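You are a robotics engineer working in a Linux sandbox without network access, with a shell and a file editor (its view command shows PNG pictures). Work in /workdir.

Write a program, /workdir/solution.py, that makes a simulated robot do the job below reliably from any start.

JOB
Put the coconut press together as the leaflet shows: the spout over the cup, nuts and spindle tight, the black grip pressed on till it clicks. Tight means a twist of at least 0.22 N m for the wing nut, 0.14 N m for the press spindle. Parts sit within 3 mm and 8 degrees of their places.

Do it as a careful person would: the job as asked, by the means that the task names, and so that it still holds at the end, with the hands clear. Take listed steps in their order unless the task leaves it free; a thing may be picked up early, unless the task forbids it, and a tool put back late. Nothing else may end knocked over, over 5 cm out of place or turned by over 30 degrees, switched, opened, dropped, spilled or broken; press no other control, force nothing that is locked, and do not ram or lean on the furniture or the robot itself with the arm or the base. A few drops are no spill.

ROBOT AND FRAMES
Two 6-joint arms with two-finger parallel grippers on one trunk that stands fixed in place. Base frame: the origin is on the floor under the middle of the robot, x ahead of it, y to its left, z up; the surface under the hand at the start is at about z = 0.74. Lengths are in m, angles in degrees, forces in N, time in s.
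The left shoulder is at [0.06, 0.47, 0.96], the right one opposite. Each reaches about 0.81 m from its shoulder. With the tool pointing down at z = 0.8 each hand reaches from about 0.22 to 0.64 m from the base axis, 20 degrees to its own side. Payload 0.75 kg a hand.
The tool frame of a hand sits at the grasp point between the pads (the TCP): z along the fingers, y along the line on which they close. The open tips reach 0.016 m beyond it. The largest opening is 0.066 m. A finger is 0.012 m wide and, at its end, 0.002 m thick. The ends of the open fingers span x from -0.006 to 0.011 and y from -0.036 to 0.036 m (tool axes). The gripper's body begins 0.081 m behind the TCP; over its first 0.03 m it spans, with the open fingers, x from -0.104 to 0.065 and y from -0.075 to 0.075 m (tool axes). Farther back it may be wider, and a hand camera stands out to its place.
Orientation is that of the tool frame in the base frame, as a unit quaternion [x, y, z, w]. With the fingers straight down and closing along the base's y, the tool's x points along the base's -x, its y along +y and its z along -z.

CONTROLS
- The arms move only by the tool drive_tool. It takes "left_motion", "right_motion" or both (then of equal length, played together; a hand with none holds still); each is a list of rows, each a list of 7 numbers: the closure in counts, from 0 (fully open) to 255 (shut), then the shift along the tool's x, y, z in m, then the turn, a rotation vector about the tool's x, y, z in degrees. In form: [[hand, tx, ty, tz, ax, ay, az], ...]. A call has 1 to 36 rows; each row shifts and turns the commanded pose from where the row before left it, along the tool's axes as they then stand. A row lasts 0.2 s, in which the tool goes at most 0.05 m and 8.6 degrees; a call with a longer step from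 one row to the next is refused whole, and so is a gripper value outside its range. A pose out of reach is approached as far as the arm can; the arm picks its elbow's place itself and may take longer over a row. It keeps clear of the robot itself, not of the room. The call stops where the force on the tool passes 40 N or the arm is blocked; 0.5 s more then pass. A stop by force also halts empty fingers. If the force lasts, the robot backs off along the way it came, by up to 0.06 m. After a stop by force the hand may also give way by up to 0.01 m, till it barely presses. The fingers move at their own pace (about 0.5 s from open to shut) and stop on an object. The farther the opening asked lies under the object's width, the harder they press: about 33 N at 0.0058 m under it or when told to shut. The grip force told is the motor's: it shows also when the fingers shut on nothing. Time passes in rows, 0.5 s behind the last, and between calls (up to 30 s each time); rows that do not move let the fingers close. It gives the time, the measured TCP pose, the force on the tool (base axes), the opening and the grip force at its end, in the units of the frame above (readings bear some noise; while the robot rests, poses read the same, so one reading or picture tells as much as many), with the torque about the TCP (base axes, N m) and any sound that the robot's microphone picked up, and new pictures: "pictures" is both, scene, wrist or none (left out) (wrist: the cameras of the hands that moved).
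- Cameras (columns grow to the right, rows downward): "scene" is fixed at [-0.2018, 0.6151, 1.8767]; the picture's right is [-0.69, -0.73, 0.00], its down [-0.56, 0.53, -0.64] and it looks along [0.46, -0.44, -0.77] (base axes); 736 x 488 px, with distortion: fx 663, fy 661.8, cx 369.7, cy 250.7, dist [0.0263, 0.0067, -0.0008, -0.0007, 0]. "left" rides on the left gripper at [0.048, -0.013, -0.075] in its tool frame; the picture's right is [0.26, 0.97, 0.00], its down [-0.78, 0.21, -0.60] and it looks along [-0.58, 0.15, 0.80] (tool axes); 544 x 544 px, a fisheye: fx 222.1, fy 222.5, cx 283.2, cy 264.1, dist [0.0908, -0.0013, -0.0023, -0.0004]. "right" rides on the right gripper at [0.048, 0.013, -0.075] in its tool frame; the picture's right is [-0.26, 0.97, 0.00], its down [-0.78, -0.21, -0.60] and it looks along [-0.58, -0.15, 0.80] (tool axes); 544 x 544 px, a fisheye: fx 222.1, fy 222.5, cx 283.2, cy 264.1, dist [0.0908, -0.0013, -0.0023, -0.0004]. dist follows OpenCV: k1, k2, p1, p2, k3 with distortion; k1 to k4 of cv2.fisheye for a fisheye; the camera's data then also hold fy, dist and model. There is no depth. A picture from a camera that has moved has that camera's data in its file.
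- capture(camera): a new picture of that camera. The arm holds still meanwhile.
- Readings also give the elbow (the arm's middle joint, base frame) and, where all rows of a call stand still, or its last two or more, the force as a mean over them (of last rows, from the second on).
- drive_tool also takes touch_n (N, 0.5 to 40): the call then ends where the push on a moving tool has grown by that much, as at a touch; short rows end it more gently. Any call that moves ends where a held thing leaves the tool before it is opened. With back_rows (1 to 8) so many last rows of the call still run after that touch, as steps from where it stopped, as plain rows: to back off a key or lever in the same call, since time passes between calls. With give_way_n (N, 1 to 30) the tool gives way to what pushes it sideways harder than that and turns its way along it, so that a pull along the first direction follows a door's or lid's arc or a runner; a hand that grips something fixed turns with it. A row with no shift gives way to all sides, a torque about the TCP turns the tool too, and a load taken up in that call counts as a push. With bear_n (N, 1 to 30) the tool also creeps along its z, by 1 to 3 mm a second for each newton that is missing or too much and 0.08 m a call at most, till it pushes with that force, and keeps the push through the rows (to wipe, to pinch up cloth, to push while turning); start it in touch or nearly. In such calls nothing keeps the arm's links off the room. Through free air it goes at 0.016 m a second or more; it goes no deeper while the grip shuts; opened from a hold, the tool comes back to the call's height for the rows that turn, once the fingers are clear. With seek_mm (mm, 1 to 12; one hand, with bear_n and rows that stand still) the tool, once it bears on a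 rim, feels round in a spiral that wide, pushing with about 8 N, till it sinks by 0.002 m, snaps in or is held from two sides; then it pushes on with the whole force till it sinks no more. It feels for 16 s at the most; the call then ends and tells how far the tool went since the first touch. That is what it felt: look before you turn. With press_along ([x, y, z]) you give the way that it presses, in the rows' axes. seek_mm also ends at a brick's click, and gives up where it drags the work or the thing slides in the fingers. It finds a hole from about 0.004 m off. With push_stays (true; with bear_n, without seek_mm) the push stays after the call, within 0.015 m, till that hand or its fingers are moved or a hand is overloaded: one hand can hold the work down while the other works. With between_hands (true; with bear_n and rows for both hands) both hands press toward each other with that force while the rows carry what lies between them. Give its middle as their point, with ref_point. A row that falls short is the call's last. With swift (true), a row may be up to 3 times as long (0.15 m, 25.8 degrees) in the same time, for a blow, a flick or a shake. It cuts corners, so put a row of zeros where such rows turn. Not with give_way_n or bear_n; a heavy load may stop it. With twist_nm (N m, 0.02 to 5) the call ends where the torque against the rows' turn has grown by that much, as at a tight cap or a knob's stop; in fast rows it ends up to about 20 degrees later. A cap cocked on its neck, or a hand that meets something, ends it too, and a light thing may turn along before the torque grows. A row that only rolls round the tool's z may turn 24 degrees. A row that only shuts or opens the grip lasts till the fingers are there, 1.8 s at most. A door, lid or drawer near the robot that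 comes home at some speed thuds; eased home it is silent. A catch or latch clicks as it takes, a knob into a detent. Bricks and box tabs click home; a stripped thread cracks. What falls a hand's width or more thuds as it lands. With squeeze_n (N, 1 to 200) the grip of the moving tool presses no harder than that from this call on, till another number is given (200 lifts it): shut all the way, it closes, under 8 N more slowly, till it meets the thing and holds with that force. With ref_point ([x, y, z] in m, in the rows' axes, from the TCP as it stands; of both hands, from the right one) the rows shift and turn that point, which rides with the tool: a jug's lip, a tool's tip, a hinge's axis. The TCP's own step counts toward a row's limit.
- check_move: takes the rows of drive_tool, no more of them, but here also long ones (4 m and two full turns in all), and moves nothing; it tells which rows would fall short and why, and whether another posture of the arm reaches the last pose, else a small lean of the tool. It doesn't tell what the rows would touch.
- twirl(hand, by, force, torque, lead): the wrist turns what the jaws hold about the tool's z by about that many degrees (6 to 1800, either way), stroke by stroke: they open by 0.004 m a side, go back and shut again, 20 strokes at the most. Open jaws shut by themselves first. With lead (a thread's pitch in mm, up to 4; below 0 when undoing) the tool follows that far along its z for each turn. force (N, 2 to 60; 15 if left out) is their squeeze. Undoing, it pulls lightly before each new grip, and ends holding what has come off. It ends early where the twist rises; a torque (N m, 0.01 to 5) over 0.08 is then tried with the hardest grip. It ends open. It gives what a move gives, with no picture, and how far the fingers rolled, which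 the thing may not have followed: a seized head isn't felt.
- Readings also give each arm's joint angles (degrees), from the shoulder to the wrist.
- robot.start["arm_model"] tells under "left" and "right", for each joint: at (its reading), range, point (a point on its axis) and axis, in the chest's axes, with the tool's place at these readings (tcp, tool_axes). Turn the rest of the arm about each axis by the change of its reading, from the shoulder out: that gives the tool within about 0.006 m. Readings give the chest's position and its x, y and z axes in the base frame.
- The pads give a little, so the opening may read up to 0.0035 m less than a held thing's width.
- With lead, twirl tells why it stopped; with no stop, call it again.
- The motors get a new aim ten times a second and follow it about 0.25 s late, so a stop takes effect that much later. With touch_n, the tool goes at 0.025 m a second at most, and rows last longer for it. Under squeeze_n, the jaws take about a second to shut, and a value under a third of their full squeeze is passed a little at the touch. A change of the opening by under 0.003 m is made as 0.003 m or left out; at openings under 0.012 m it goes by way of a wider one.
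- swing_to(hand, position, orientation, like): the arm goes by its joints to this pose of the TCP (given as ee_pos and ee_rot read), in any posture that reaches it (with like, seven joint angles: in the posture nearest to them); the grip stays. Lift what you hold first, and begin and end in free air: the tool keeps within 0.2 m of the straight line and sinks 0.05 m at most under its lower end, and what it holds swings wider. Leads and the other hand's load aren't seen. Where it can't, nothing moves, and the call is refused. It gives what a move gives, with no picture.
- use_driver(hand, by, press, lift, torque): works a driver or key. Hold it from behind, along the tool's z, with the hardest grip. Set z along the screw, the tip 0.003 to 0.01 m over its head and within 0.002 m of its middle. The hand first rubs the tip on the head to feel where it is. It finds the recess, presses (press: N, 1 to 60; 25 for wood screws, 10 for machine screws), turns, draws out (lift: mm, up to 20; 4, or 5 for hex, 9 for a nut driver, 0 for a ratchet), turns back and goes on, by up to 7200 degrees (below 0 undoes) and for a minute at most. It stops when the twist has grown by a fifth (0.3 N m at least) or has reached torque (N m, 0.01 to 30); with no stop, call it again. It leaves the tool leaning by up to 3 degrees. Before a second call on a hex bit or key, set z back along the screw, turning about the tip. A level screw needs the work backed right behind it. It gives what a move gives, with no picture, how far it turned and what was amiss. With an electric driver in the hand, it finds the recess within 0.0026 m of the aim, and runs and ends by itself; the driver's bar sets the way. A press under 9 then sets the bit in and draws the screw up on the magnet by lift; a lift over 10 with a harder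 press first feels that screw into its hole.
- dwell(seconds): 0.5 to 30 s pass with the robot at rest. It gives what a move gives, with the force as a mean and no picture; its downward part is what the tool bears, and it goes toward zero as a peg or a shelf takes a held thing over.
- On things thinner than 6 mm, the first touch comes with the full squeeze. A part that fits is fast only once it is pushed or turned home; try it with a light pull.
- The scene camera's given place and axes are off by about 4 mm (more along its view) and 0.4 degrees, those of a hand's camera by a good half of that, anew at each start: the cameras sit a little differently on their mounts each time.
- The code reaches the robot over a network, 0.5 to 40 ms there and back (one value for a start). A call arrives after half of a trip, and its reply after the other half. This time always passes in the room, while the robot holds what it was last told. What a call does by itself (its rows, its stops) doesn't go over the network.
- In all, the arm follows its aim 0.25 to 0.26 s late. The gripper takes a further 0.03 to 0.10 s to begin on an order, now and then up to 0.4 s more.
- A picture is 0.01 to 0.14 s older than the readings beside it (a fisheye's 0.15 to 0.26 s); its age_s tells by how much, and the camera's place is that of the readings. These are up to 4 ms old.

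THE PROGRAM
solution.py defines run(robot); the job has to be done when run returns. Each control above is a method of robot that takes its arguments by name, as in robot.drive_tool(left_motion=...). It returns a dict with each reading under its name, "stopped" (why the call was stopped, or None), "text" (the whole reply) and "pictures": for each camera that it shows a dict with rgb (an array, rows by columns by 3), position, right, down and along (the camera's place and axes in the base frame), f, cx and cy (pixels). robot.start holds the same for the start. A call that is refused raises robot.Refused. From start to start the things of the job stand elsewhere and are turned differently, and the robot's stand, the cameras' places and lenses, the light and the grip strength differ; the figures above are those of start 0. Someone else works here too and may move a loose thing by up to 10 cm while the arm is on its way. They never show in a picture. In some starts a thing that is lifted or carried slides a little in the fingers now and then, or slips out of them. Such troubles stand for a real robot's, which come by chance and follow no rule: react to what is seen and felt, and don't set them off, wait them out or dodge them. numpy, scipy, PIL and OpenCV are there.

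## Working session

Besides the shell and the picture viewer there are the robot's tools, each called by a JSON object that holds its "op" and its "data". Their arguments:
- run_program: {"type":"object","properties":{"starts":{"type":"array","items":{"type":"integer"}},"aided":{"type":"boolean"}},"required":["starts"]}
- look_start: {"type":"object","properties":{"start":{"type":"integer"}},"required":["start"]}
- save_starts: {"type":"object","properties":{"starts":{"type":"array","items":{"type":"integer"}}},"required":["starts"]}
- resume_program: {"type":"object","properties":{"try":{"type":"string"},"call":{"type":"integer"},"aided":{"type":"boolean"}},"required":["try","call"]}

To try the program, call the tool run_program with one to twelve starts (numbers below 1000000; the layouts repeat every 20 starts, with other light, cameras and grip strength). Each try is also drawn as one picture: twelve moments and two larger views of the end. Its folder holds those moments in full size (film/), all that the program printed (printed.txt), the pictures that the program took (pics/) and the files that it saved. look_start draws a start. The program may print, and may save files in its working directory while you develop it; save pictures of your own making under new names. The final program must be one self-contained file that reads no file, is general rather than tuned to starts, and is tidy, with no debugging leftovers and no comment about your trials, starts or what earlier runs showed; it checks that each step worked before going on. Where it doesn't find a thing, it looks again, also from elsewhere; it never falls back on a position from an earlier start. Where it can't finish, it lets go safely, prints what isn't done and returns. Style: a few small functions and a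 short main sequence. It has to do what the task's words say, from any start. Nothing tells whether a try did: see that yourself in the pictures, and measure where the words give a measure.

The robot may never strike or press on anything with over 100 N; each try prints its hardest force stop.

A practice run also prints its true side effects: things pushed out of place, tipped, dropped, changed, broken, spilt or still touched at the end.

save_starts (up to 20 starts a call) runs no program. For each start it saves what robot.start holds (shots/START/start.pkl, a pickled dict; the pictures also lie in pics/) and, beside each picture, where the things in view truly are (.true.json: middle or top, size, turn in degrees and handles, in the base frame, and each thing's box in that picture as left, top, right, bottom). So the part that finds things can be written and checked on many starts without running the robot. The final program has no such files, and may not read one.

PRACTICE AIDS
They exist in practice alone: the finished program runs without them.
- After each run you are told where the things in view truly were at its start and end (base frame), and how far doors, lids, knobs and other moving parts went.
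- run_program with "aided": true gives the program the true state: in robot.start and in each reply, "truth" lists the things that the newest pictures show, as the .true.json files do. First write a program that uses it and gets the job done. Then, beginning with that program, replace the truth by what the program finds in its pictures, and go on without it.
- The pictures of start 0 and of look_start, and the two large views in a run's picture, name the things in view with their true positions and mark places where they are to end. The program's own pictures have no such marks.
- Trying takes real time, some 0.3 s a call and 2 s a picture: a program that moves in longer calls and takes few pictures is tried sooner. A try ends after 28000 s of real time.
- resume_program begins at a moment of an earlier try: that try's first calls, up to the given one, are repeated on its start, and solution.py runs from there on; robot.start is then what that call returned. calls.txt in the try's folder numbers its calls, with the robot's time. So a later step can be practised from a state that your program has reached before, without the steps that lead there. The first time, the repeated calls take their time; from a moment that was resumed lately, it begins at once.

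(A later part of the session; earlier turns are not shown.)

```bash
cd /workdir; ls; wc -l p/*.py; cat p/a_geometry.py p/b_vision.py
```

```text
build.py
dev.py
mkck.py
off.py
p
pics
runs
shots
show.sh
solution.py
src
start0
tmp
  119 p/a_geometry.py
  291 p/b_vision.py
  138 p/c_shapes.py
  313 p/d_world.py
   99 p/e_plan.py
  115 p/f_bench.py
  130 p/g_frame.py
  232 p/h_place.py
   77 p/i_screw.py
   56 p/x1.py
   57 p/x10.py
   34 p/x11.py
   24 p/x12.py
    7 p/x13.py
   19 p/x2.py
   11 p/x3.py
   51 p/x4.py
   36 p/x5.py
    8 p/x6.py
    5 p/x7.py
   31 p/x8.py
   47 p/x9.py
   59 p/y_main.py
  147 p/zz_debug.py
 2106 total
"""Assembles the coconut press with two arms, guided by the hand cameras.

Every thing is a small edge model that is fitted to the pictures. One Kalman filter holds the things' poses
together with the errors of the arms' readings, so that each picture also calibrates the arm that took it.
"""
import cv2
import numpy as np
from scipy.linalg import block_diag
from scipy.ndimage import maximum_filter
from scipy.signal import fftconvolve
from scipy.spatial import ConvexHull
from scipy.spatial.transform import Rotation

X, Y, Z = np.eye(3)
MM, DEG = 0.001, np.pi / 180
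TABLE = 0.74
inv, norm = np.linalg.inv, np.linalg.norm


class Trouble(Exception):
    """A step has not worked."""


# ---------------------------------------------------------------- poses

def turn(vector):
    return cv2.Rodrigues(np.asarray(vector, float))[0]


def pose(place=(0, 0, 0), axes=None):
    T = np.eye(4)
    T[:3, 3] = place
    if axes is not None:
        T[:3, :3] = axes
    return T


def flat(x=0.0, y=0.0, z=0.0, yaw=0.0):
    return pose((x, y, z), turn(Z * yaw))


def turns(step, whole=2 * np.pi):
    """Turns about the upright; a step of 0 stands for a round thing."""
    return [flat(yaw=yaw) for yaw in np.arange(0, max(whole - 1e-6, 1e-6), step or 15 * DEG)]


def raised(T, height):
    return pose(Z * height) @ T


def apply(T, points):
    return np.asarray(points, float) @ T[:3, :3].T + T[:3, 3]


def nudge(T, d):
    """T shifted and turned by the six numbers d, in its own axes."""
    return T @ pose(d[:3], turn(d[3:]))


def between(A, B):
    """The six numbers by which A has to be nudged to give B."""
    D = inv(A) @ B
    return np.r_[D[:3, 3], Rotation.from_matrix(D[:3, :3]).as_rotvec()]


def yaw_of(T):
    return np.arctan2(T[1, 0] - T[0, 1], T[0, 0] + T[1, 1])


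def tilt_of(T):
    return np.arccos(min(1.0, abs(T[2, 2])))


def wrapped(angle, period=2 * np.pi):
    return (angle + period / 2) % period - period / 2


def unit(v):
    return v / (norm(v, axis=-1, keepdims=True) + 1e-12)


def spread(mm, deg):
    return np.r_[np.ones(3) * mm * MM, np.ones(3) * deg * DEG]


def pointing(place, yaw=0.0, lean=0.0):
    """A tool pose: fingers down, the camera facing along yaw, the tips leaning that way by lean."""
    return pose(place, turn(Z * yaw) @ turn(Y * (np.pi - lean)))


# ---------------------------------------------------------------- the arms' links

UPPER, FORE, HAND, BEND = 0.30594, 0.3, 0.1997, np.arctan2(0.06, 0.3)
LOWEST, HIGHEST = np.radians([[-170, -100, 24, -170, 8, -170], [170, 66, 174, 170, 122, 170]])


def tool_at(shoulder, q):
    base = turn(Z * q[0])
    forearm = base @ turn(Y * (q[1] + q[2]))
    axes = forearm @ turn(Z * q[3]) @ turn(Y * q[4]) @ turn(Z * q[5])
    return pose(shoulder + base @ turn(Y * (q[1] + BEND))[:, 2] * UPPER + forearm[:, 2] * FORE + axes[:, 2] * HAND, axes)


def point_slope(q, point):
    """How a point that rides with the tool moves with each joint."""
    return np.array([apply(tool_at(0, q + d) - tool_at(0, q), point) for d in 1e-6 * np.eye(6)]).T / 1e-6


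def joints_for(shoulder, T):
    """The joint angles for a tool pose; the elbow comes out straight where the pose is too far."""
    wrist = T[:3, 3] - T[:3, 2] * HAND - shoulder
    bend = np.arccos(min(1.0, (wrist @ wrist - UPPER ** 2 - FORE ** 2) / (2 * UPPER * FORE)))
    waist = np.arctan2(wrist[1], wrist[0])
    upper = np.arctan2(norm(wrist[:2]), wrist[2]) - np.arctan2(FORE * np.sin(bend), UPPER + FORE * np.cos(bend))
    M = (turn(Z * waist) @ turn(Y * (upper + bend))).T @ T[:3, :3]
    return np.array([waist, upper - BEND, bend + BEND, np.arctan2(M[1, 2], M[0, 2]),
                     np.arccos(np.clip(M[2, 2], -1, 1)), np.arctan2(M[2, 1], -M[2, 0])])


from a_geometry import *
# ---------------------------------------------------------------- pictures and edge models

class View:
    """One fisheye picture: its lens and its colour layers."""

    def __init__(self, pic):
        self.pic = pic
        rgb = pic["rgb"].astype(np.float32)
        lum = rgb.mean(2)
        grey = (np.ptp(rgb, axis=2) < 0.3 * lum) & (lum > 70) & (rgb.max(2) < 245)
        white = np.median(rgb[grey] / lum[grey, None], 0) if grey.sum() > 500 else np.ones(3)
        self.rgb = rgb = (rgb / white).astype(np.float32)
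        layers = np.dstack([rgb.mean(2), rgb[..., 0] - rgb[..., 1], rgb[..., 2] - rgb[..., 1]])
        self.layers = cv2.GaussianBlur(layers, (0, 0), 0.6)

    def pixels(self, Q):
        """Where points given in the camera's axes show."""
        pic, k = self.pic, self.pic["dist"]
        r = np.hypot(Q[..., 0], Q[..., 1]) + 1e-12
        a = np.arctan2(r, Q[..., 2])
        s = a * np.polyval([k[3], k[2], k[1], k[0], 1], a * a) / r
        return np.stack([pic["f"] * Q[..., 0] * s + pic["cx"], pic["fy"] * Q[..., 1] * s + pic["cy"]], -1)

    def inside(self, uv, margin=4):
        h, w = self.rgb.shape[:2]
        u, v = uv[..., 0], uv[..., 1]
        return ((np.hypot(u - self.pic["cx"], v - self.pic["cy"]) < 272 - margin)
                & (u > margin) & (v > margin) & (u < w - margin) & (v < min(h, 440) - margin))

    def at(self, image, uv):
        shape = uv.shape[:-1]
        flat_uv = uv.reshape(-1, 2).astype(np.float32)
        count = len(flat_uv)
        grid = np.resize(flat_uv, (count // 1000 + 1, 1000, 2))
        out = cv2.remap(image, grid, None, cv2.INTER_CUBIC, borderMode=cv2.BORDER_REPLICATE)
        return out.reshape((-1,) + image.shape[2:])[:count].reshape(shape + image.shape[2:])


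# An edge's kind says what is greater on its inner side than on its outer side.
LIGHT, DARK, RED, UNRED, BLUE, UNBLUE, ANY = range(7)


class Shape:
    """A rigid thing as edges to look for and solids that hide what lies behind them."""

    def __init__(self, step=0.003):
        self.step, self.fixed, self.walls, self.tubes, self.bands, self.hulls, self.creases = step, [], [], [], [], [], []

    def line(self, a, b, kind, weight=1.0, facing=None):
        """A straight edge; seen from above, its inner side is on the left of the way from a to b."""
        a, b = np.array(a, float), np.array(b, float)
        n = max(2, int(norm(b - a) / self.step))
        P = a + np.outer((np.arange(n) + 0.5) / n, b - a)
        self._add(P, np.tile(unit(b - a), (n, 1)), kind, weight, facing)
        return self

    def circle(self, r, z, kind, weight=1.0, at=(0, 0), facing=None):
        n = max(16, int(2 * np.pi * r / self.step))
        a = (np.arange(n) + 0.5) * 2 * np.pi / n
        out = np.c_[np.cos(a), np.sin(a), 0 * a]
        self._add(out * r + [at[0], at[1], z], np.cross(Z, out), kind, weight, facing)
        return self

    def _add(self, P, T, kind, weight, facing):
        self.fixed.append((P, T, kind, weight, facing))

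    def wall(self, r0, z0, r1, z1, kind, weight=1.0, at=(0, 0)):
        """The two outlines of an upright round wall."""
        self.walls.append((np.array([at[0], at[1], 0.0]), r0, z0, r1, z1, kind, weight))
        return self

    def lathe(self, profile, at=(0, 0)):
        self.bands += [(at[0], at[1], *a, *b) for a, b in zip(profile, profile[1:])]
        return self

    def box(self, low, high):
        return self.hull([(x, y, z) for x in (low[0], high[0]) for y in (low[1], high[1]) for z in (low[2], high[2])])

    def hull(self, corners, kind=None, pairs=()):
        """A convex solid; the edges between the given pairs of corners count where they are its outline."""
        corners = np.array(corners, float)
        self.hulls.append(ConvexHull(corners).equations)
        for i, j in pairs:
            n = max(2, int(norm(corners[j] - corners[i]) / self.step))
            P = corners[i] + np.outer((np.arange(n) + 0.5) / n, corners[j] - corners[i])
            self.creases.append((P, corners, kind))
        return self

    def edges(self, eye):
        """Points, tangents, kinds and weights of the edges, for a camera at eye."""
        out = []
        for P, T, kind, weight, facing in self.fixed:
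            keep = np.ones(len(P), bool)
            if facing is not None:
                keep = np.sum(unit(eye - P) * np.cross(T, Z), 1) * facing > (0.05 if facing > 0 else -0.05)
            out.append((P[keep], T[keep], kind, weight))
        for P, corners, kind in self.creases:
            way = unit(P[-1] - P[0])
            side = (corners - P[0]) @ unit(np.cross(way, eye - P[0]))
            if side.max() < 1e-4 or side.min() > -1e-4:
                out.append((P, np.tile(way * -np.sign(side.sum()), (len(P), 1)), kind, 1))
        for P, T, r, kind, weight in self.tubes:
            out.append((P + r * unit(np.cross(T, eye - P)), T, kind, weight))
        for c, r0, z0, r1, z1, kind, weight in self.walls:
            e, slope = eye - c, (r1 - r0) / (z1 - z0)
            cos = (r0 + slope * (e[2] - z0)) / (np.hypot(e[0], e[1]) + 1e-9)
            if abs(cos) > 0.8:
                continue
            n = max(2, int((z1 - z0) / self.step))
            for side in (1, -1):
                a = np.arctan2(e[1], e[0]) + side * np.arccos(cos)
                way = np.array([np.cos(a), np.sin(a), 0])
                low, high = c + way * r0 + Z * z0, c + way * r1 + Z * z1
                P = low + np.outer((np.arange(n) + 0.5) / n, high - low)
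                out.append((P, np.tile(side * unit(high - low), (n, 1)), kind, weight))
        return (np.vstack([o[0] for o in out]), np.vstack([o[1] for o in out]),
                np.concatenate([np.full(len(o[0]), o[2]) for o in out]),
                np.concatenate([np.full(len(o[0]), float(o[3])) for o in out]))

    def skin(self, step=0.01):
        """Points spread over the round solids and along the fixed edges."""
        points = [P[::int(step / self.step)] for P, *_ in self.fixed]
        for x, y, r0, z0, r1, z1 in self.bands:
            for r, z in np.linspace((r0, z0), (r1, z1), int(np.hypot(r1 - r0, z1 - z0) / step) + 2):
                a = np.linspace(0, 2 * np.pi, int(2 * np.pi * r / step) + 4)[1:]
                points.append(np.c_[x + r * np.cos(a), y + r * np.sin(a), z + 0 * a])
        return np.vstack(points)

    def hides(self, eye, P, slack=0.002):
        """Which of the points P are hidden from eye by this thing."""
        D = P - eye
        last = 1 - slack / norm(D, axis=1)
        hidden = np.zeros(len(P), bool)
        with np.errstate(divide="ignore", invalid="ignore"):
            for faces in self.hulls:
                rate = D @ faces[:, :3].T
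                t = -(faces[:, :3] @ eye + faces[:, 3] + 5e-5) / rate
                enter, leave = np.where(rate < 0, t, -np.inf).max(1), np.where(rate >= 0, t, np.inf).min(1)
                hidden |= (enter < leave) & (enter < last) & (leave > 0)
            for x, y, r0, z0, r1, z1 in self.bands:
                e = eye - [x, y, 0]
                if z0 == z1:
                    t = (z0 - e[2]) / D[:, 2]
                    r = np.hypot(e[0] + t * D[:, 0], e[1] + t * D[:, 1])
                    hidden |= (t > 0) & (t < last) & (r >= min(r0, r1)) & (r < max(r0, r1) - 1e-5)
                    continue
                slope = (r1 - r0) / (z1 - z0)
                r = r0 - 2e-5 + slope * (e[2] - z0)
                a = D[:, 0] ** 2 + D[:, 1] ** 2 - (slope * D[:, 2]) ** 2
                b = D[:, :2] @ e[:2] - r * slope * D[:, 2]
                root = np.sqrt(b * b - a * (e[:2] @ e[:2] - r * r))
                for t in ((-b - root) / a, (-b + root) / a):
                    z = e[2] + t * D[:, 2]
                    hidden |= (t > 0) & (t < last) & (z > min(z0, z1)) & (z < max(z0, z1))
        return hidden


def visible_edges(view, shape, T, others=()):
    """The edges of a thing at T (camera's axes) that show beside the other things, and what share of it they are."""
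    eye = inv(T)[:3, 3]
    P, tangent, kind, weight = shape.edges(eye)
    Q, facing = apply(T, P), ~shape.hides(eye, P)
    keep = facing & view.inside(view.pixels(Q))
    for other, place in others:
        back = inv(place)
        keep &= ~other.hides(back[:3, 3], apply(back, Q))
    return P[keep], tangent[keep], kind[keep], weight[keep], keep.sum() / max(1, facing.sum())


def edge_lines(view, T, P, tangent):
    """Pixels, outward normals and lengths in pixels for each metre of edge points."""
    uv = view.pixels(apply(T, P))
    way = (view.pixels(apply(T, P + 1e-5 * tangent)) - uv) / 1e-5
    length = norm(way, axis=-1)
    return uv, np.stack([-way[..., 1], way[..., 0]], -1) / length[..., None], length


def contrast(view, uv, normal, kind):
    """How strongly the picture shows an edge of this kind at uv, relative to the light there."""
    a, b = view.at(view.layers, uv - 0.6 * normal), view.at(view.layers, uv + 0.6 * normal)
    d = a - b
    choices = [d[..., 0], -d[..., 0], d[..., 1], -d[..., 1], d[..., 2], -d[..., 2],
               np.sqrt(d[..., 0] ** 2 + 0.3 * d[..., 1] ** 2 + 0.3 * d[..., 2] ** 2)]
    return np.choose(np.broadcast_to(kind, d.shape[:-1]), choices), (a[..., 0] + b[..., 0]) / 2


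def edge_candidates(view, uv, normal, kind, reach):
    """For each edge point the offsets along its normal at which the picture has such an edge, and their worth."""
    offsets = np.arange(-reach - 1, reach + 1.01, 0.5)
    along = np.c_[normal[:, 1], -normal[:, 0]]
    grid = uv[:, None, None] + offsets[:, None, None] * normal[:, None, None] + np.array([-1, 0, 1])[:, None] * along[:, None, None]
    c, lum = contrast(view, grid, normal[:, None, None], kind[:, None, None])
    c, lum = c.mean(2), lum.mean(2)
    left, mid, right = c[:, :-2], c[:, 1:-1], c[:, 2:]
    peak = (mid > left) & (mid >= right) & (mid > 1.5)
    strength = np.where(peak, mid / (lum[:, 1:-1] + 40), 0)
    place = offsets[1:-1] + 0.25 * (left - right) / np.minimum(left - 2 * mid + right, -1e-6)
    best = np.argsort(-strength, 1)[:, :max(2, int(reach / 2.5))]
    strength = np.take_along_axis(strength, best, 1)
    return np.where(strength > 0, np.take_along_axis(place, best, 1), 1e3), strength ** 2 / (strength ** 2 + 0.05 ** 2)


class Fit:
    """The pose of a thing in the camera's axes, fitted to its edges near a guess."""

    def __init__(self, view, shape, guess, cov, others=(), riders=(), start=None):
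        root = np.linalg.cholesky(cov)
        self.T, self.cov, self.score, self.shown = guess if start is None else start, cov, 0.0, 0.0
        for stage in range(0 if start is None else 1, 3):
            blockers = list(others) + [(s, self.T @ place) for s, place in riders]
            P, tangent, kind, weight, shown = visible_edges(view, shape, self.T, blockers)
            if len(P) < 8:
                return
            uv, normal, length = edge_lines(view, self.T, P, tangent)
            weight = weight * np.minimum(1, length * shape.step / 3)
            J = np.stack([np.sum((view.pixels(apply(nudge(self.T, d), P)) - uv) * normal, 1) / 1e-5
                          for d in 1e-5 * np.eye(6)], 1)
            A = J @ root
            now = np.linalg.solve(root, between(guess, self.T))
            wide = np.clip(2.5 * np.percentile(norm(A, axis=1), 80), 3, 45)
            span = wide if stage == 0 else min(wide, 7 - 2 * stage)
            offset, worth = edge_candidates(view, uv, normal, kind, np.ceil(span))
            starts = self._starts(A, offset, worth, weight) if stage == 0 else np.zeros((1, 6))
            widths = [w for w in (8, 5, 3, 2, 1.5, 1, 0.8, 0.7, 0.7) if w <= max(1, span / 3)]
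            step, match, hold = self._settle(A, offset, worth, weight, now, starts, widths)
            self.T = nudge(self.T, root @ step)
        self.score, self.shown = np.sum(weight * match) / weight.sum(), shown
        self.cov = root @ inv(np.eye(6) + A.T @ (hold[:, None] * A)) @ root.T

    def merit(self):
        """The score, lowered where only a part of the thing shows."""
        return self.score - 0.5 * (1 - self.shown) ** 2

    @staticmethod
    def _starts(A, offset, worth, weight):
        """The most promising of many poses spread as widely as the guess is unsure."""
        tries = np.random.default_rng(0).normal(size=(3000, 6))
        tries[0] = 0
        some = slice(None, None, len(A) // 150 + 1)
        width = np.clip(0.3 * np.median(norm(A, axis=1)), 0.8, 4)
        miss = (offset[some] - (tries @ A[some].T)[..., None]).astype(np.float32)
        score = (worth[some] * np.exp(-0.5 * (miss / width) ** 2)).max(2) @ weight[some]
        return tries[np.argsort(-score)[:24]]

    @staticmethod
    def _settle(A, offset, worth, weight, now, steps, widths):
        trust = weight * min(1.0, 60 / weight.sum()) / 0.5 ** 2
        for width in widths:
            miss = offset - (steps @ A.T)[..., None]
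            pull = worth / (1 + (miss / (1.5 * width)) ** 2) ** 2
            pick = pull.argmax(2)[..., None]
            match = np.take_along_axis(pull, pick, 2)[..., 0]
            aim = np.take_along_axis(np.broadcast_to(offset, miss.shape), pick, 2)[..., 0]
            hold = match * trust / max(1, width) ** 2
            H = np.einsum("kn,ni,nj->kij", hold, A, A, optimize=True) + np.eye(6)
            steps = np.linalg.solve(H, ((hold * aim) @ A - now)[..., None])[..., 0]
        best = np.argmax(match @ trust * 0.25 - 0.5 * np.sum((now + steps) ** 2, 1))
        return steps[best], match[best], hold[best]


def likely_places(view, camera, shape, foot, region, yaws, cell):
    """Scores and poses, the best first, at which the picture shows the upper edges of a shape standing at foot."""
    P, tangent, kind, weight = shape.edges(Z)
    shown = ~shape.hides(Z, P) & (abs(tangent[:, 2]) < 0.5)
    P, kind, weight = P[shown], kind[shown], weight[shown] / weight[shown].sum()
    spots, inward, levels = P @ [1, 1j, 0] / cell, tangent[shown] @ [1j, -1, 0], np.round(P[:, 2] / (3 * cell))
    rim = int(abs(spots).max()) + 2
    xs, ys = (np.arange(low - rim * cell, high + rim * cell, cell) for low, high in region)
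    grid = np.stack(np.meshgrid(xs, ys, [foot], indexing="ij"), -1)[:, :, 0]
    score = np.zeros((len(yaws), len(xs) - 2 * rim, len(ys) - 2 * rim))
    for level, sort in set(zip(levels, kind)):
        here = (levels == level) & (kind == sort)
        uv = view.pixels(apply(inv(camera), grid + Z * P[here, 2].mean()))
        image = cv2.GaussianBlur(view.at(view.layers, uv), (0, 0), 0.7)
        dx, dy = np.gradient(image, axis=(0, 1))
        slope = (dx + 1j * dy) / (image[..., :1] + 40) * view.inside(uv)[..., None]
        if sort == ANY:
            power, field = 2, (slope ** 2).sum(2) / ((abs(slope) ** 2).sum(2) + 0.03 ** 2)
        else:
            power, field = 1, (-1) ** sort * slope[..., sort // 2] / np.hypot(abs(slope[..., sort // 2]), 0.03)
        for layer, spin in zip(score, np.exp(1j * np.array(yaws))):
            at, kernel = np.round(spots[here] * spin), np.zeros((2 * rim + 1,) * 2, complex)
            index = rim - at.real.astype(int), rim - at.imag.astype(int)
            np.add.at(kernel, index, weight[here] * np.conj(inward[here] * spin) ** power)
            layer += fftconvolve(field, kernel, "valid").real
    peaks = np.argwhere(score == maximum_filter(score, (5, 7, 7), mode=("wrap", "nearest", "nearest")))
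    peaks = peaks[np.argsort(-score[tuple(peaks.T)])]
    return [(score[k, i, j], flat(xs[i + rim], ys[j + rim], foot, yaws[k])) for k, i, j in peaks[:20]]
```

```bash
cd /workdir; cat p/c_shapes.py p/d_world.py
```

```text
from b_vision import *
# ---------------------------------------------------------------- the things' shapes

def finger_outline(gap):
    shape = Shape(1.2 * MM)
    corners = MM * np.array([(8.8, 0.12, 16.4), (-1.1, 0.12, 16.4), (8.8, 1.76, 16.4), (-1.1, 1.76, 16.4),
                             (13.5, 3.2, -8.8), (13.9, 12.45, -8.8), (-24.2, 6.44, -48), (-24.2, 12, -48)])
    window = MM * np.array([(2.5, 2.0, -3), (-13.3, 6.4, -48), (10.6, 5.8, -42)])
    for side in (1, -1):
        shape.hull((corners + Y * gap / 2) * [1, side, 1], ANY, [(0, 1), (0, 2), (0, 4), (2, 5), (1, 6)])
        apex, *feet = (window + Y * gap / 2) * [1, side, 1]
        for foot in feet:
            shape.line(apex, foot, ANY, 0.6)
    return shape


def finger_bulk(gap):
    shape = Shape()
    blade = [(9.7, -0.7, 17), (-2, -0.7, 17), (9.7, 2.6, 17), (-2, 2.6, 17),
             (20, 5, -34), (20, 25, -34), (-26, 5.6, -50), (-26, 14, -50)]
    knuckle = [(x, y, z) for y in (5.5, 25) for x, z in ((19, -33), (25, -44), (26, -56), (-24, -50), (-24, -75), (24, -75))]
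    for side in (1, -1):
        for part in (blade, knuckle):
            shape.hull((np.array(part) * MM + Y * gap / 2) * [1, side, 1])
    return shape


def frame_shape():
    shape = Shape(0.003)
    corners = np.array([[-1, -1], [1, -1], [1, 1], [-1, 1], [-1, -1]]) * [0.1, 0.09]
    for a, b in zip(corners, corners[1:]):
        shape.line([*a, 0.0092], [*b, 0.0092], RED, facing=-1).line([*a, 0.0063], [*b, 0.0063], RED, facing=1)
    shape.circle(0.0277, 0.0722, LIGHT, at=(0, 0.03)).lathe([(0, 0.0722), (0.0277, 0.0722), (0.0285, 0)], (0, 0.03))
    shape.step = 0.0015
    for at in ((-0.075, 0.03), (0.075, 0.03)):
        shape.circle(0.01125, 0.0155, UNRED, at=at).circle(0.0071, 0.1348, LIGHT, at=at).circle(0.00306, 0.204, LIGHT, at=at)
        shape.wall(0.0069, 0.016, 0.0069, 0.134, ANY, 0.5, at).wall(0.0039, 0.135, 0.0039, 0.202, ANY, 0.5, at)
        shape.lathe(MM * np.array([(0, 204), (3.06, 204), (3.9, 202), (3.9, 134.8), (7.1, 134.8), (6.9, 0)]), at)
    shape.circle(0.0268, 0.0168, DARK, at=(0, -0.053), facing=-1).circle(0.028, 0.0168, LIGHT, at=(0, -0.053), facing=1)
    shape.step = 0.003
    return shape


def tray_shape(kind):
    shape, points, tangents = Shape(0.005), [], []
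    arc = (np.arange(7) + 0.5) / 7 * np.pi / 2
    for quarter in range(4):
        u, v = (0.114, 0.149) if quarter % 2 == 0 else (0.149, 0.114)
        t, axes = np.arange(0.0025 - v, v, 0.005), turn(Z * quarter * np.pi / 2)
        points += [np.c_[u + 0.018 + 0 * t, t, 0.014 + 0 * t] @ axes.T,
                   np.c_[u + 0.018 * np.cos(arc), v + 0.018 * np.sin(arc), 0.014 + 0 * arc] @ axes.T]
        tangents += [np.tile(Y, (len(t), 1)) @ axes.T, np.c_[-np.sin(arc), np.cos(arc), 0 * arc] @ axes.T]
    shape.tubes.append((np.vstack(points), np.vstack(tangents), 0.003, kind, 1))
    return shape


def vessel(outer, inner, height, floor, step):
    shape = Shape(step).circle(outer, height, LIGHT).circle(inner, height, DARK).circle(inner, floor, ANY, 0.5)
    shape.wall(outer, 0, outer, height, ANY, 0.7).circle(outer, 0.0005, ANY, 0.7)
    return shape.lathe([(outer, 0), (outer, height), (inner, height), (inner, floor), (0, floor)])


def strainer_shape():
    shape = Shape(0.002).circle(0.0266, 0.024, LIGHT).circle(0.0243, 0.024, DARK)
    shape.circle(0.0194, 0.0156, DARK).circle(0.0194, 0.003, LIGHT, 0.5)
    return shape.lathe(MM * np.array([(21, 0), (21, 15), (26.6, 24), (24.3, 24), (19.4, 15.6), (19.4, 3), (0, 3)]))


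def pan_shape():
    shape = Shape(0.003).circle(0.052, 0.028, LIGHT).circle(0.0497, 0.028, DARK)
    shape.circle(0.0383, 0.0127, ANY, 0.5).circle(0.0515, 0.0103, ANY, 0.5)
    spout = np.linspace((0, -0.053, 0.0146), (0, -0.075, 0.0118), 12)
    shape.tubes += [(spout, np.tile(-Y * side, (12, 1)), 0.0035, ANY, 1.5) for side in (1, -1)]
    shape.line((-0.0025, -0.0766, 0.0138), (0.0025, -0.0766, 0.0138), ANY)
    return shape.lathe(MM * np.array([(0, 10.3), (51.5, 10.3), (52, 28), (49.7, 28), (49.5, 12.3), (0, 12.3)]))


def plunger_shape():
    shape = Shape(0.002).circle(0.032, 0.006, LIGHT).circle(0.0085, 0.038, ANY).circle(0.0085, 0.006, ANY)
    shape.wall(0.0085, 0.006, 0.0085, 0.038, ANY)
    return shape.lathe(MM * np.array([(32, 0), (32, 6), (8.5, 6), (8.5, 38), (0, 38)]))


def spacer_shape():
    shape = Shape(0.0015).circle(0.0093, 0.04, ANY).circle(0.0046, 0.0394, DARK).circle(0.0093, 0, DARK)
    shape.wall(0.0093, 0, 0.0093, 0.04, DARK)
    return shape.lathe(MM * np.array([(9.3, 0), (9.3, 40), (6, 40), (4.6, 39.4)]))


def bar_shape():
    shape = Shape(0.003)
    corners = np.array([[-1, -1], [1, -1], [1, 1], [-1, 1], [-1, -1]]) * [0.094, 0.015]
    for a, b in zip(corners, corners[1:]):
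        shape.line([*a, 0.014], [*b, 0.014], ANY)
    shape.step = 0.0015
    for x, radius in ((-0.075, 0.00465), (0, 0.0065), (0.075, 0.00465)):
        shape.circle(radius, 0.014, DARK, at=(x, 0))
    shape.step = 0.003
    return shape.box((-0.094, -0.015, 0), (0.094, 0.015, 0.014))


def washer_shape():
    shape = Shape(0.0015).circle(0.0125, 0.004, UNBLUE, facing=-1).circle(0.0125, 0, UNBLUE, facing=1)
    shape.circle(0.0044, 0.004, BLUE, facing=-1)
    return shape.lathe([(0.0125, 0), (0.0125, 0.004), (0.0044, 0.004)])


def nut_shape():
    shape = Shape(0.001).circle(0.0083, 0.0116, LIGHT).circle(0.0046, 0.0116, DARK)
    shape.circle(0.0082, 0.0005, ANY, 0.5, facing=1).wall(0.0082, 0, 0.0083, 0.0116, ANY, 0.5)
    wing = [(5.7, 11.6), (11.7, 22), (19.5, 22), (20.1, 11.7), (11.9, 3), (8, 2.3)]
    for side in (1, -1):
        faces = [MM * np.array([(side * x, y, z) for x, z in wing]) for y in (-1.6, 1.6)]
        for face in faces:
            for a, b, weight in zip(face, face[1:], (1, 1, 0.5, 0.5, 0.5)):
                shape.line(a, b, ANY, weight)
        shape.line(faces[0][2], faces[1][2], ANY).hull(np.vstack(faces))
    return shape.lathe([(0.0082, 0), (0.0083, 0.0116), (0.0046, 0.0116)])


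def spindle_shape():
    shape = Shape(0.0015).circle(0.0146, 0.047, UNBLUE, facing=-1).circle(0.0146, 0.028, UNBLUE, facing=1)
    shape.circle(0.0034, 0.06, ANY).circle(0.0048, 0.0493, ANY).circle(0.0132, 0.0493, ANY, 0.5, facing=1)
    shape.wall(0.0146, 0.028, 0.0146, 0.047, UNBLUE).wall(0.0048, 0.0493, 0.0048, 0.058, ANY)
    return shape.lathe(MM * np.array([(14.6, 28), (14.6, 47), (13.2, 49.3), (4.8, 49.3), (4.8, 58.5), (3.4, 60), (0, 60)]))


def star_shape():
    def outline(a, z):
        radius = 0.0246 - 0.0019 * np.cos(6 * a)
        return np.c_[radius * np.cos(a), radius * np.sin(a), z + 0 * a]

    shape, a = Shape(0.002), (np.arange(78) + 0.5) / 78 * 2 * np.pi
    for z, facing in ((0.0265, -1), (0.0158, 1)):
        shape.fixed.append((outline(a, z), unit(outline(a + 1e-4, z) - outline(a, z)), DARK, 1, facing))
    return shape.lathe(MM * np.array([(10, 0), (10, 16), (20, 16), (20, 26.5), (0, 26.5)]))


from c_shapes import *
# ---------------------------------------------------------------- what is known

class Belief:
    """One Kalman filter over all corrections: the errors of the arms' readings and of the things' poses."""

    def __init__(self):
        self.x, self.P = np.zeros(0), np.zeros((0, 0))

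    def add(self, sigma):
        self.x, self.P = np.r_[self.x, 0 * sigma], block_diag(self.P, np.diag(sigma ** 2))
        return np.arange(len(self.x) - len(sigma), len(self.x))

    def fade(self, slots, keep, sigma):
        """Forgets all but the share keep of what is known about these numbers."""
        self.x[slots] *= keep
        self.P[slots] *= keep
        self.P[:, slots] *= keep
        self.P[slots, slots] += (1 - keep ** 2) * sigma ** 2

    def predict(self, function, slots):
        """The pose that the function gives, how it changes with each correction, and its covariance."""
        T, slope = function(), np.zeros((6, len(self.x)))
        for i in slots:
            self.x[i] += 1e-6
            slope[:, i] = between(T, function()) / 1e-6
            self.x[i] -= 1e-6
        return T, slope, slope @ self.P @ slope.T + np.diag(spread(0.15, 0.05) ** 2)

    def learn(self, slope, before, change, after):
        """Takes in that a predicted pose has turned out changed, its covariance shrinking from before to after."""
        gain = self.P @ slope.T @ inv(before)
        self.x += gain @ change
        self.P -= gain @ (before - after) @ gain.T
        self.P = (self.P + self.P.T) / 2


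class Thing:
    """Something that stands on the table, or rides on another thing or on a hand."""

    def __init__(self, belief, name, shape):
        self.belief, self.name, self.shape = belief, name, shape
        self.own, self.parent, self.rest = belief.add(np.zeros(6)), None, None

    def put(self, parent, rest, sigma):
        self.parent, self.rest = parent, rest
        self.belief.fade(self.own, 0.0, sigma)

    def scatter(self, sigma, about=None):
        """The covariance of shifts and turns by sigma, in its own axes or in those of a pose on its parent."""
        L = self.local()
        about = L if about is None else about
        J = np.stack([between(L, nudge(about, d) @ inv(about) @ L) for d in 1e-6 * np.eye(6)], 1) / 1e-6 * sigma
        return J @ J.T

    def loosen(self, sigma, about=None):
        """Allows for the thing having been pushed since it was last seen."""
        self.belief.P[np.ix_(self.own, self.own)] += self.scatter(sigma, about)

    def local(self):
        return nudge(self.rest, self.belief.x[self.own])

    def pose(self):
        return self.parent.pose() @ self.local() if self.parent else self.local()

    def slots(self):
        return set(self.own) | (self.parent.slots() if self.parent else set())


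def standing(mm, deg):
    """How unsure the pose of a thing is that stands level at a known height."""
    return np.array([mm * MM, mm * MM, 0.3 * MM, 0.05 * DEG, 0.05 * DEG, deg * DEG])


# ---------------------------------------------------------------- an arm

OPEN = 0.0659
PLAY = np.radians([0.12, 0.6, 0.25, 0.1, 0.1, 0.1])
LOCAL_ERROR = spread(0.7, 0.25)
STIFFNESS = np.array([1.25, 3.0, 2.0, 1.2, 2.0, 0.15]) / DEG
ROW = spread(1000, 1)


class Arm:
    """Moves the true tool to poses, making up for the errors of the readings and for the joints' friction."""

    def __init__(self, robot, side, belief):
        self.robot, self.side, self.belief = robot, side, belief
        self.shoulder = np.add(robot.start["chest position"], robot.start["arm_model"][side]["point"][1])
        self.joint_slots = belief.add(np.radians([2, 2, 2, 2, 2, 2, 1, 1, 1]))
        self.stand_slots, self.local_slots = belief.add(spread(2, 0.3)), belief.add(LOCAL_ERROR)
        self.closure, self.heard = 0, ""
        self.take_in(robot.start)
        self.aim, self.lag = self.q.copy(), np.zeros(6)
        self.camera = Thing(belief, side + " camera", None)
        pic = robot.start["pictures"][side]
        axes = Rotation.from_matrix(np.array([pic["right"], pic["down"], pic["along"]]).T).as_matrix()
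        self.camera.put(self, inv(self.read) @ pose(pic["position"], axes), spread(2.5, 0.25))

    def take_in(self, reply):
        self.reply, self.gap = reply, reply[self.side + "_finger_gap"]
        self.read = pose(reply[self.side + "_ee_pos"], Rotation.from_quat(reply[self.side + "_ee_rot"]).as_matrix())
        self.q = joints_for(self.shoulder, self.read)

    def force(self):
        return np.array(self.reply[self.side + "_ft_force"])

    def twist(self):
        return self.reply[self.side + "_wrist_torque"][2]

    def slots(self):
        return {*self.joint_slots, *self.stand_slots, *self.local_slots}

    def joint_errors(self, q):
        """Each joint's offset, and the sag of the three that bear weight."""
        e = self.belief.x[self.joint_slots]
        hand = np.sin(q[1] + q[2] + q[4])
        fore = np.sin(q[1] + q[2]) + 0.5 * hand
        return e[:6] + [0, e[6] * (np.sin(q[1] + BEND) + 0.6 * fore), e[7] * fore, 0, e[8] * hand, 0]

    def stand(self):
        return nudge(pose(self.shoulder), self.belief.x[self.stand_slots])

    def pose(self):
        return nudge(self.stand() @ tool_at(0, self.q + self.joint_errors(self.q)), self.belief.x[self.local_slots])

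    def reading_for(self, T):
        true = joints_for(0, inv(self.stand()) @ T @ inv(nudge(np.eye(4), self.belief.x[self.local_slots])))
        return true - self.joint_errors(true - self.joint_errors(true))

    def reaches(self, T, bent=0.0):
        q = self.reading_for(T)
        return bool(np.all(q > LOWEST) and np.all(q < HIGHEST) and q[2] > bent)

    def call(self, tool, **arguments):
        self.take_in(getattr(self.robot, tool)(**arguments))
        self.heard += self.reply.get("heard", "")
        stopped = self.reply["stopped"] or ("out of reach" in self.reply["text"] and "it fell short")
        if stopped or tool != "drive_tool":
            self.aim, self.lag = self.q.copy(), np.zeros(6)
        return stopped

    def drive(self, steps, pictures="none", **options):
        rows = [[self.closure, *map(float, step)] for step in steps]
        return self.call("drive_tool", **{self.side + "_motion": rows}, pictures=pictures, **options)

    def follow(self, path, **options):
        """Plays a path of joint angles; where a joint turns back, its command first crosses the friction's play."""
        steps, last, before = [], self.q, self.q
        for q in path:
            lag = np.clip(self.lag + (q - last) / (0.02 * DEG), -1, 1)
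            aim = self.aim + q - last + (lag - self.lag) * PLAY
            steps.append(between(tool_at(0, self.aim), tool_at(0, aim)) / ROW)
            self.aim, self.lag, last = aim, lag, q
        for first in range(0, len(steps), 34):
            stopped = self.drive(steps[first:first + 34] + [np.zeros(6)], **options)
            if stopped:
                return stopped
        followed = (abs(last - before) > 0.05 * DEG) & ((self.q - before) * self.lag > 0.12 * DEG)
        self.lag = np.where(followed, self.lag, np.clip(self.lag + (last - self.q) / PLAY, -1, 1))

    def line(self, start, end, pace):
        """Joint angles along a straight line, eased at both ends, in rows of at most pace."""
        A, B = tool_at(self.shoulder, start), tool_at(self.shoulder, end)
        turning = max(abs(end - start)[5], norm(between(A, B)[3:])) + 0.3 * abs(end - start)[3]
        count = int(1.6 * max(norm(B[:3, 3] - A[:3, 3]) / pace, turning / (min(6.5, 400 * pace) * DEG))) + 2
        path = []
        for share in (1 - np.cos(np.pi * np.arange(1, count + 1) / count)) / 2:
            q = start + share * (end - start)
            straight = pose(A[:3, 3] + share * (B[:3, 3] - A[:3, 3]), tool_at(0, q)[:3, :3])
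            path.append(q + wrapped(joints_for(self.shoulder, straight) - q))
        return path

    def lines_through(self, poses, pace):
        way = between(self.pose(), poses[-1])
        self.belief.fade(self.local_slots, np.exp(-norm(way[:3]) / 0.4 - norm(way[3:]) / 3), LOCAL_ERROR)
        if not all(self.reaches(T) for T in poses):
            raise Trouble(f"the {self.side} hand cannot reach {poses[-1][:3, 3].round(3)}")
        stops = [self.q] + [self.reading_for(T) for T in poses]
        return [q for start, end in zip(stops, stops[1:]) for q in self.line(start, end, pace)]

    def glide(self, goal, pace=0.035, **options):
        """One straight move; tells why it was stopped, if it was."""
        return self.follow(self.lines_through([goal], pace), **options)

    def spring(self, q, force):
        """By how much the joints' commands have to lie beyond q for the tool to push with a force."""
        return point_slope(q, np.zeros(3)).T @ force / STIFFNESS

    def preload(self, offset):
        """Sets the joints' commands this far beyond their readings, to begin or to end a push."""
        aims = [tool_at(0, q) for q in np.linspace(self.aim, self.q + offset, 6)]
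        self.aim, self.lag = self.q + offset, np.zeros(6)
        self.drive([between(A, B) / ROW for A, B in zip(aims, aims[1:])])

    def move(self, goal, pace=0.035):
        stopped = self.glide(goal, pace)
        if stopped:
            raise Trouble(f"the {self.side} hand was stopped: {stopped}")

    def inch(self, goal, point, rise, slack=0.0):
        """One small step that takes a point of the tool toward its upright line in the goal pose, and up by about rise."""
        miss, step = apply(goal, point) - apply(self.pose(), point), self.reading_for(goal) - self.q
        step[3:] *= abs(step[3:]) > [0.7 * DEG, 0.7 * DEG, 0.25 * DEG]
        slope = point_slope(self.q, point)
        way = np.r_[0.65 * miss[:2], rise] - slope[:, 3:] @ step[3:]
        step[:3] = np.linalg.solve(slope[:, :3], way)
        waist, elbow = np.linalg.solve(slope[:2, [0, 2]], way[:2])
        if abs(way[2] - slope[2, [0, 2]] @ [waist, elbow]) < slack:
            step[:3] = waist, 0, elbow
        step *= abs(step) > 0.03 * DEG
        self.follow([self.q + share * step for share in (0.5, 0.85, 1)])

    def settle(self, goal, across=0.001, along=0.002, point=(0, 0, 0), swivel=1.0):
        """Corrects what friction has left, till a point of the tool is that near its goal."""
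        for _ in range(10):
            miss, turning = apply(goal, point) - apply(self.pose(), point), between(self.pose(), goal)[3:] / DEG
            if norm(miss[:2]) < across and abs(miss[2]) < along and norm(turning[:2]) < 1.2 and abs(turning[2]) < swivel:
                return
            if miss[2] < 0 and self.force()[2] > 10:
                return
            if norm(miss) > 0.02 or norm(turning) > 8:
                self.move(goal, 0.015)
                continue
            self.inch(goal, point, 0.8 * miss[2], 0.7 * along)

    def roll(self, angle, rate=24, **options):
        """Turns the last joint alone, by at most rate degrees a row."""
        count = int(abs(angle) / DEG / rate) + 1
        self.aim[5] += angle
        return self.drive([[0, 0, 0, 0, 0, angle / DEG / count]] * count + [np.zeros(6)], **options)

    def open_to(self, gap):
        self.closure = int(np.clip(255 * (1 - gap / OPEN), 0, 255))
        self.drive([np.zeros(6)])

    def shut(self, force=200):
        self.closure = 255
        self.drive([np.zeros(6)] * 3, squeeze_n=force)


# ---------------------------------------------------------------- looking

class Look:
    """A new picture of a hand's camera, and the fitting of things to it."""

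    def __init__(self, arm, things):
        arm.drive([np.zeros(6)], pictures="wrist")
        self.arm, self.camera, self.things, self.belief = arm, arm.camera, things, arm.belief
        self.view = View(arm.reply["pictures"][arm.side])

    def expect(self, thing):
        return self.belief.predict(lambda: inv(self.camera.pose()) @ thing.pose(), self.camera.slots() | thing.slots())

    def in_the_way(self, thing):
        """The fingers and the other things as the camera has them, and what rides on the thing itself."""
        eye = inv(self.camera.pose())
        known = [other for other in self.things if other is not thing and other.rest is not None]
        others = [(other.shape, eye @ other.pose()) for other in known if other.parent is not thing]
        return ([(finger_bulk(self.arm.gap), inv(self.camera.local()))] + others,
                [(other.shape, other.local()) for other in known if other.parent is thing])

    def find_fingers(self):
        guess, slope, cov = self.expect(self.arm)
        fit = Fit(self.view, finger_outline(self.arm.gap), guess, cov)
        if fit.score > 0.5:
            self.belief.learn(slope, cov, between(guess, fit.T), fit.cov)

    def sees(self, thing, least=0.45, start=None):
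        """Whether the thing shows where it is thought to be; if so, the belief learns from it."""
        guess, slope, cov = self.expect(thing)
        self.fit = Fit(self.view, thing.shape, guess, cov, *self.in_the_way(thing), start)
        if self.fit.score >= least:
            self.belief.learn(slope, cov, between(guess, self.fit.T), self.fit.cov)
        return self.fit.score >= least

    def tracks(self, thing, slight, far, least, about=None):
        """Sees a thing that has moved slightly since the last look or, if that fits much better, by far more."""
        thing.loosen(slight, about)
        (guess, _, cov), hiding = self.expect(thing), self.in_the_way(thing)
        near, wide = (Fit(self.view, thing.shape, guess, cov + more, *hiding) for more in (0, thing.scatter(far, about)))
        if wide.merit() < max(least, near.merit()) + 0.08:
            return self.sees(thing, least, near.T)
        print("   JUMP", thing.name, "%.2f -> %.2f" % (near.score, wide.score), between(guess, wide.T) / spread(1, 1))  # debug
        thing.loosen(far, about)
        return self.adopt(thing, wide, least)

    def sees_turned(self, thing, least):
        """Sees a thing that may have been turned about its upright axis by any angle."""
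        (guess, _, cov), hiding = self.expect(thing), self.in_the_way(thing)
        fits = [(Fit(self.view, thing.shape, guess @ T, cov, *hiding), T) for T in turns(0, thing.period)]
        fit, turned = max(fits, key=lambda pair: pair[0].score)
        thing.rest = thing.rest @ turned
        return self.sees(thing, least, fit.T)

    def search(self, thing, foot, region, yaws, cell, tries=5):
        """Fits of the thing at its likeliest places in a region, the best first."""
        fits, eye, hiding = [], inv(self.camera.pose()), self.in_the_way(thing)
        for _, place in likely_places(self.view, inv(eye), thing.shape, foot, region, yaws, cell)[:tries]:
            cov = self.belief.predict(lambda: inv(self.camera.pose()) @ place, self.camera.slots())[2]
            cov[[0, 1, 5]] = cov[:, [0, 1, 5]] = 0
            fits.append(Fit(self.view, thing.shape, eye @ place, cov + np.diag(standing(1500 * cell, 4) ** 2), *hiding))
            fits[-1].place = flat(*(inv(eye) @ fits[-1].T)[:2, 3], foot, yaw_of(inv(eye) @ fits[-1].T))
        return sorted(fits, key=Fit.merit, reverse=True)

    def adopt(self, thing, fit, least=0.45):
        """Takes in a fit that may lie far from where the thing was thought to be."""
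        guess, slope, cov = self.expect(thing)
        fit = Fit(self.view, thing.shape, guess, cov, *self.in_the_way(thing), fit.T)
        self.belief.learn(slope, cov, between(guess, fit.T), cov)
        return self.sees(thing, least, fit.T)
```

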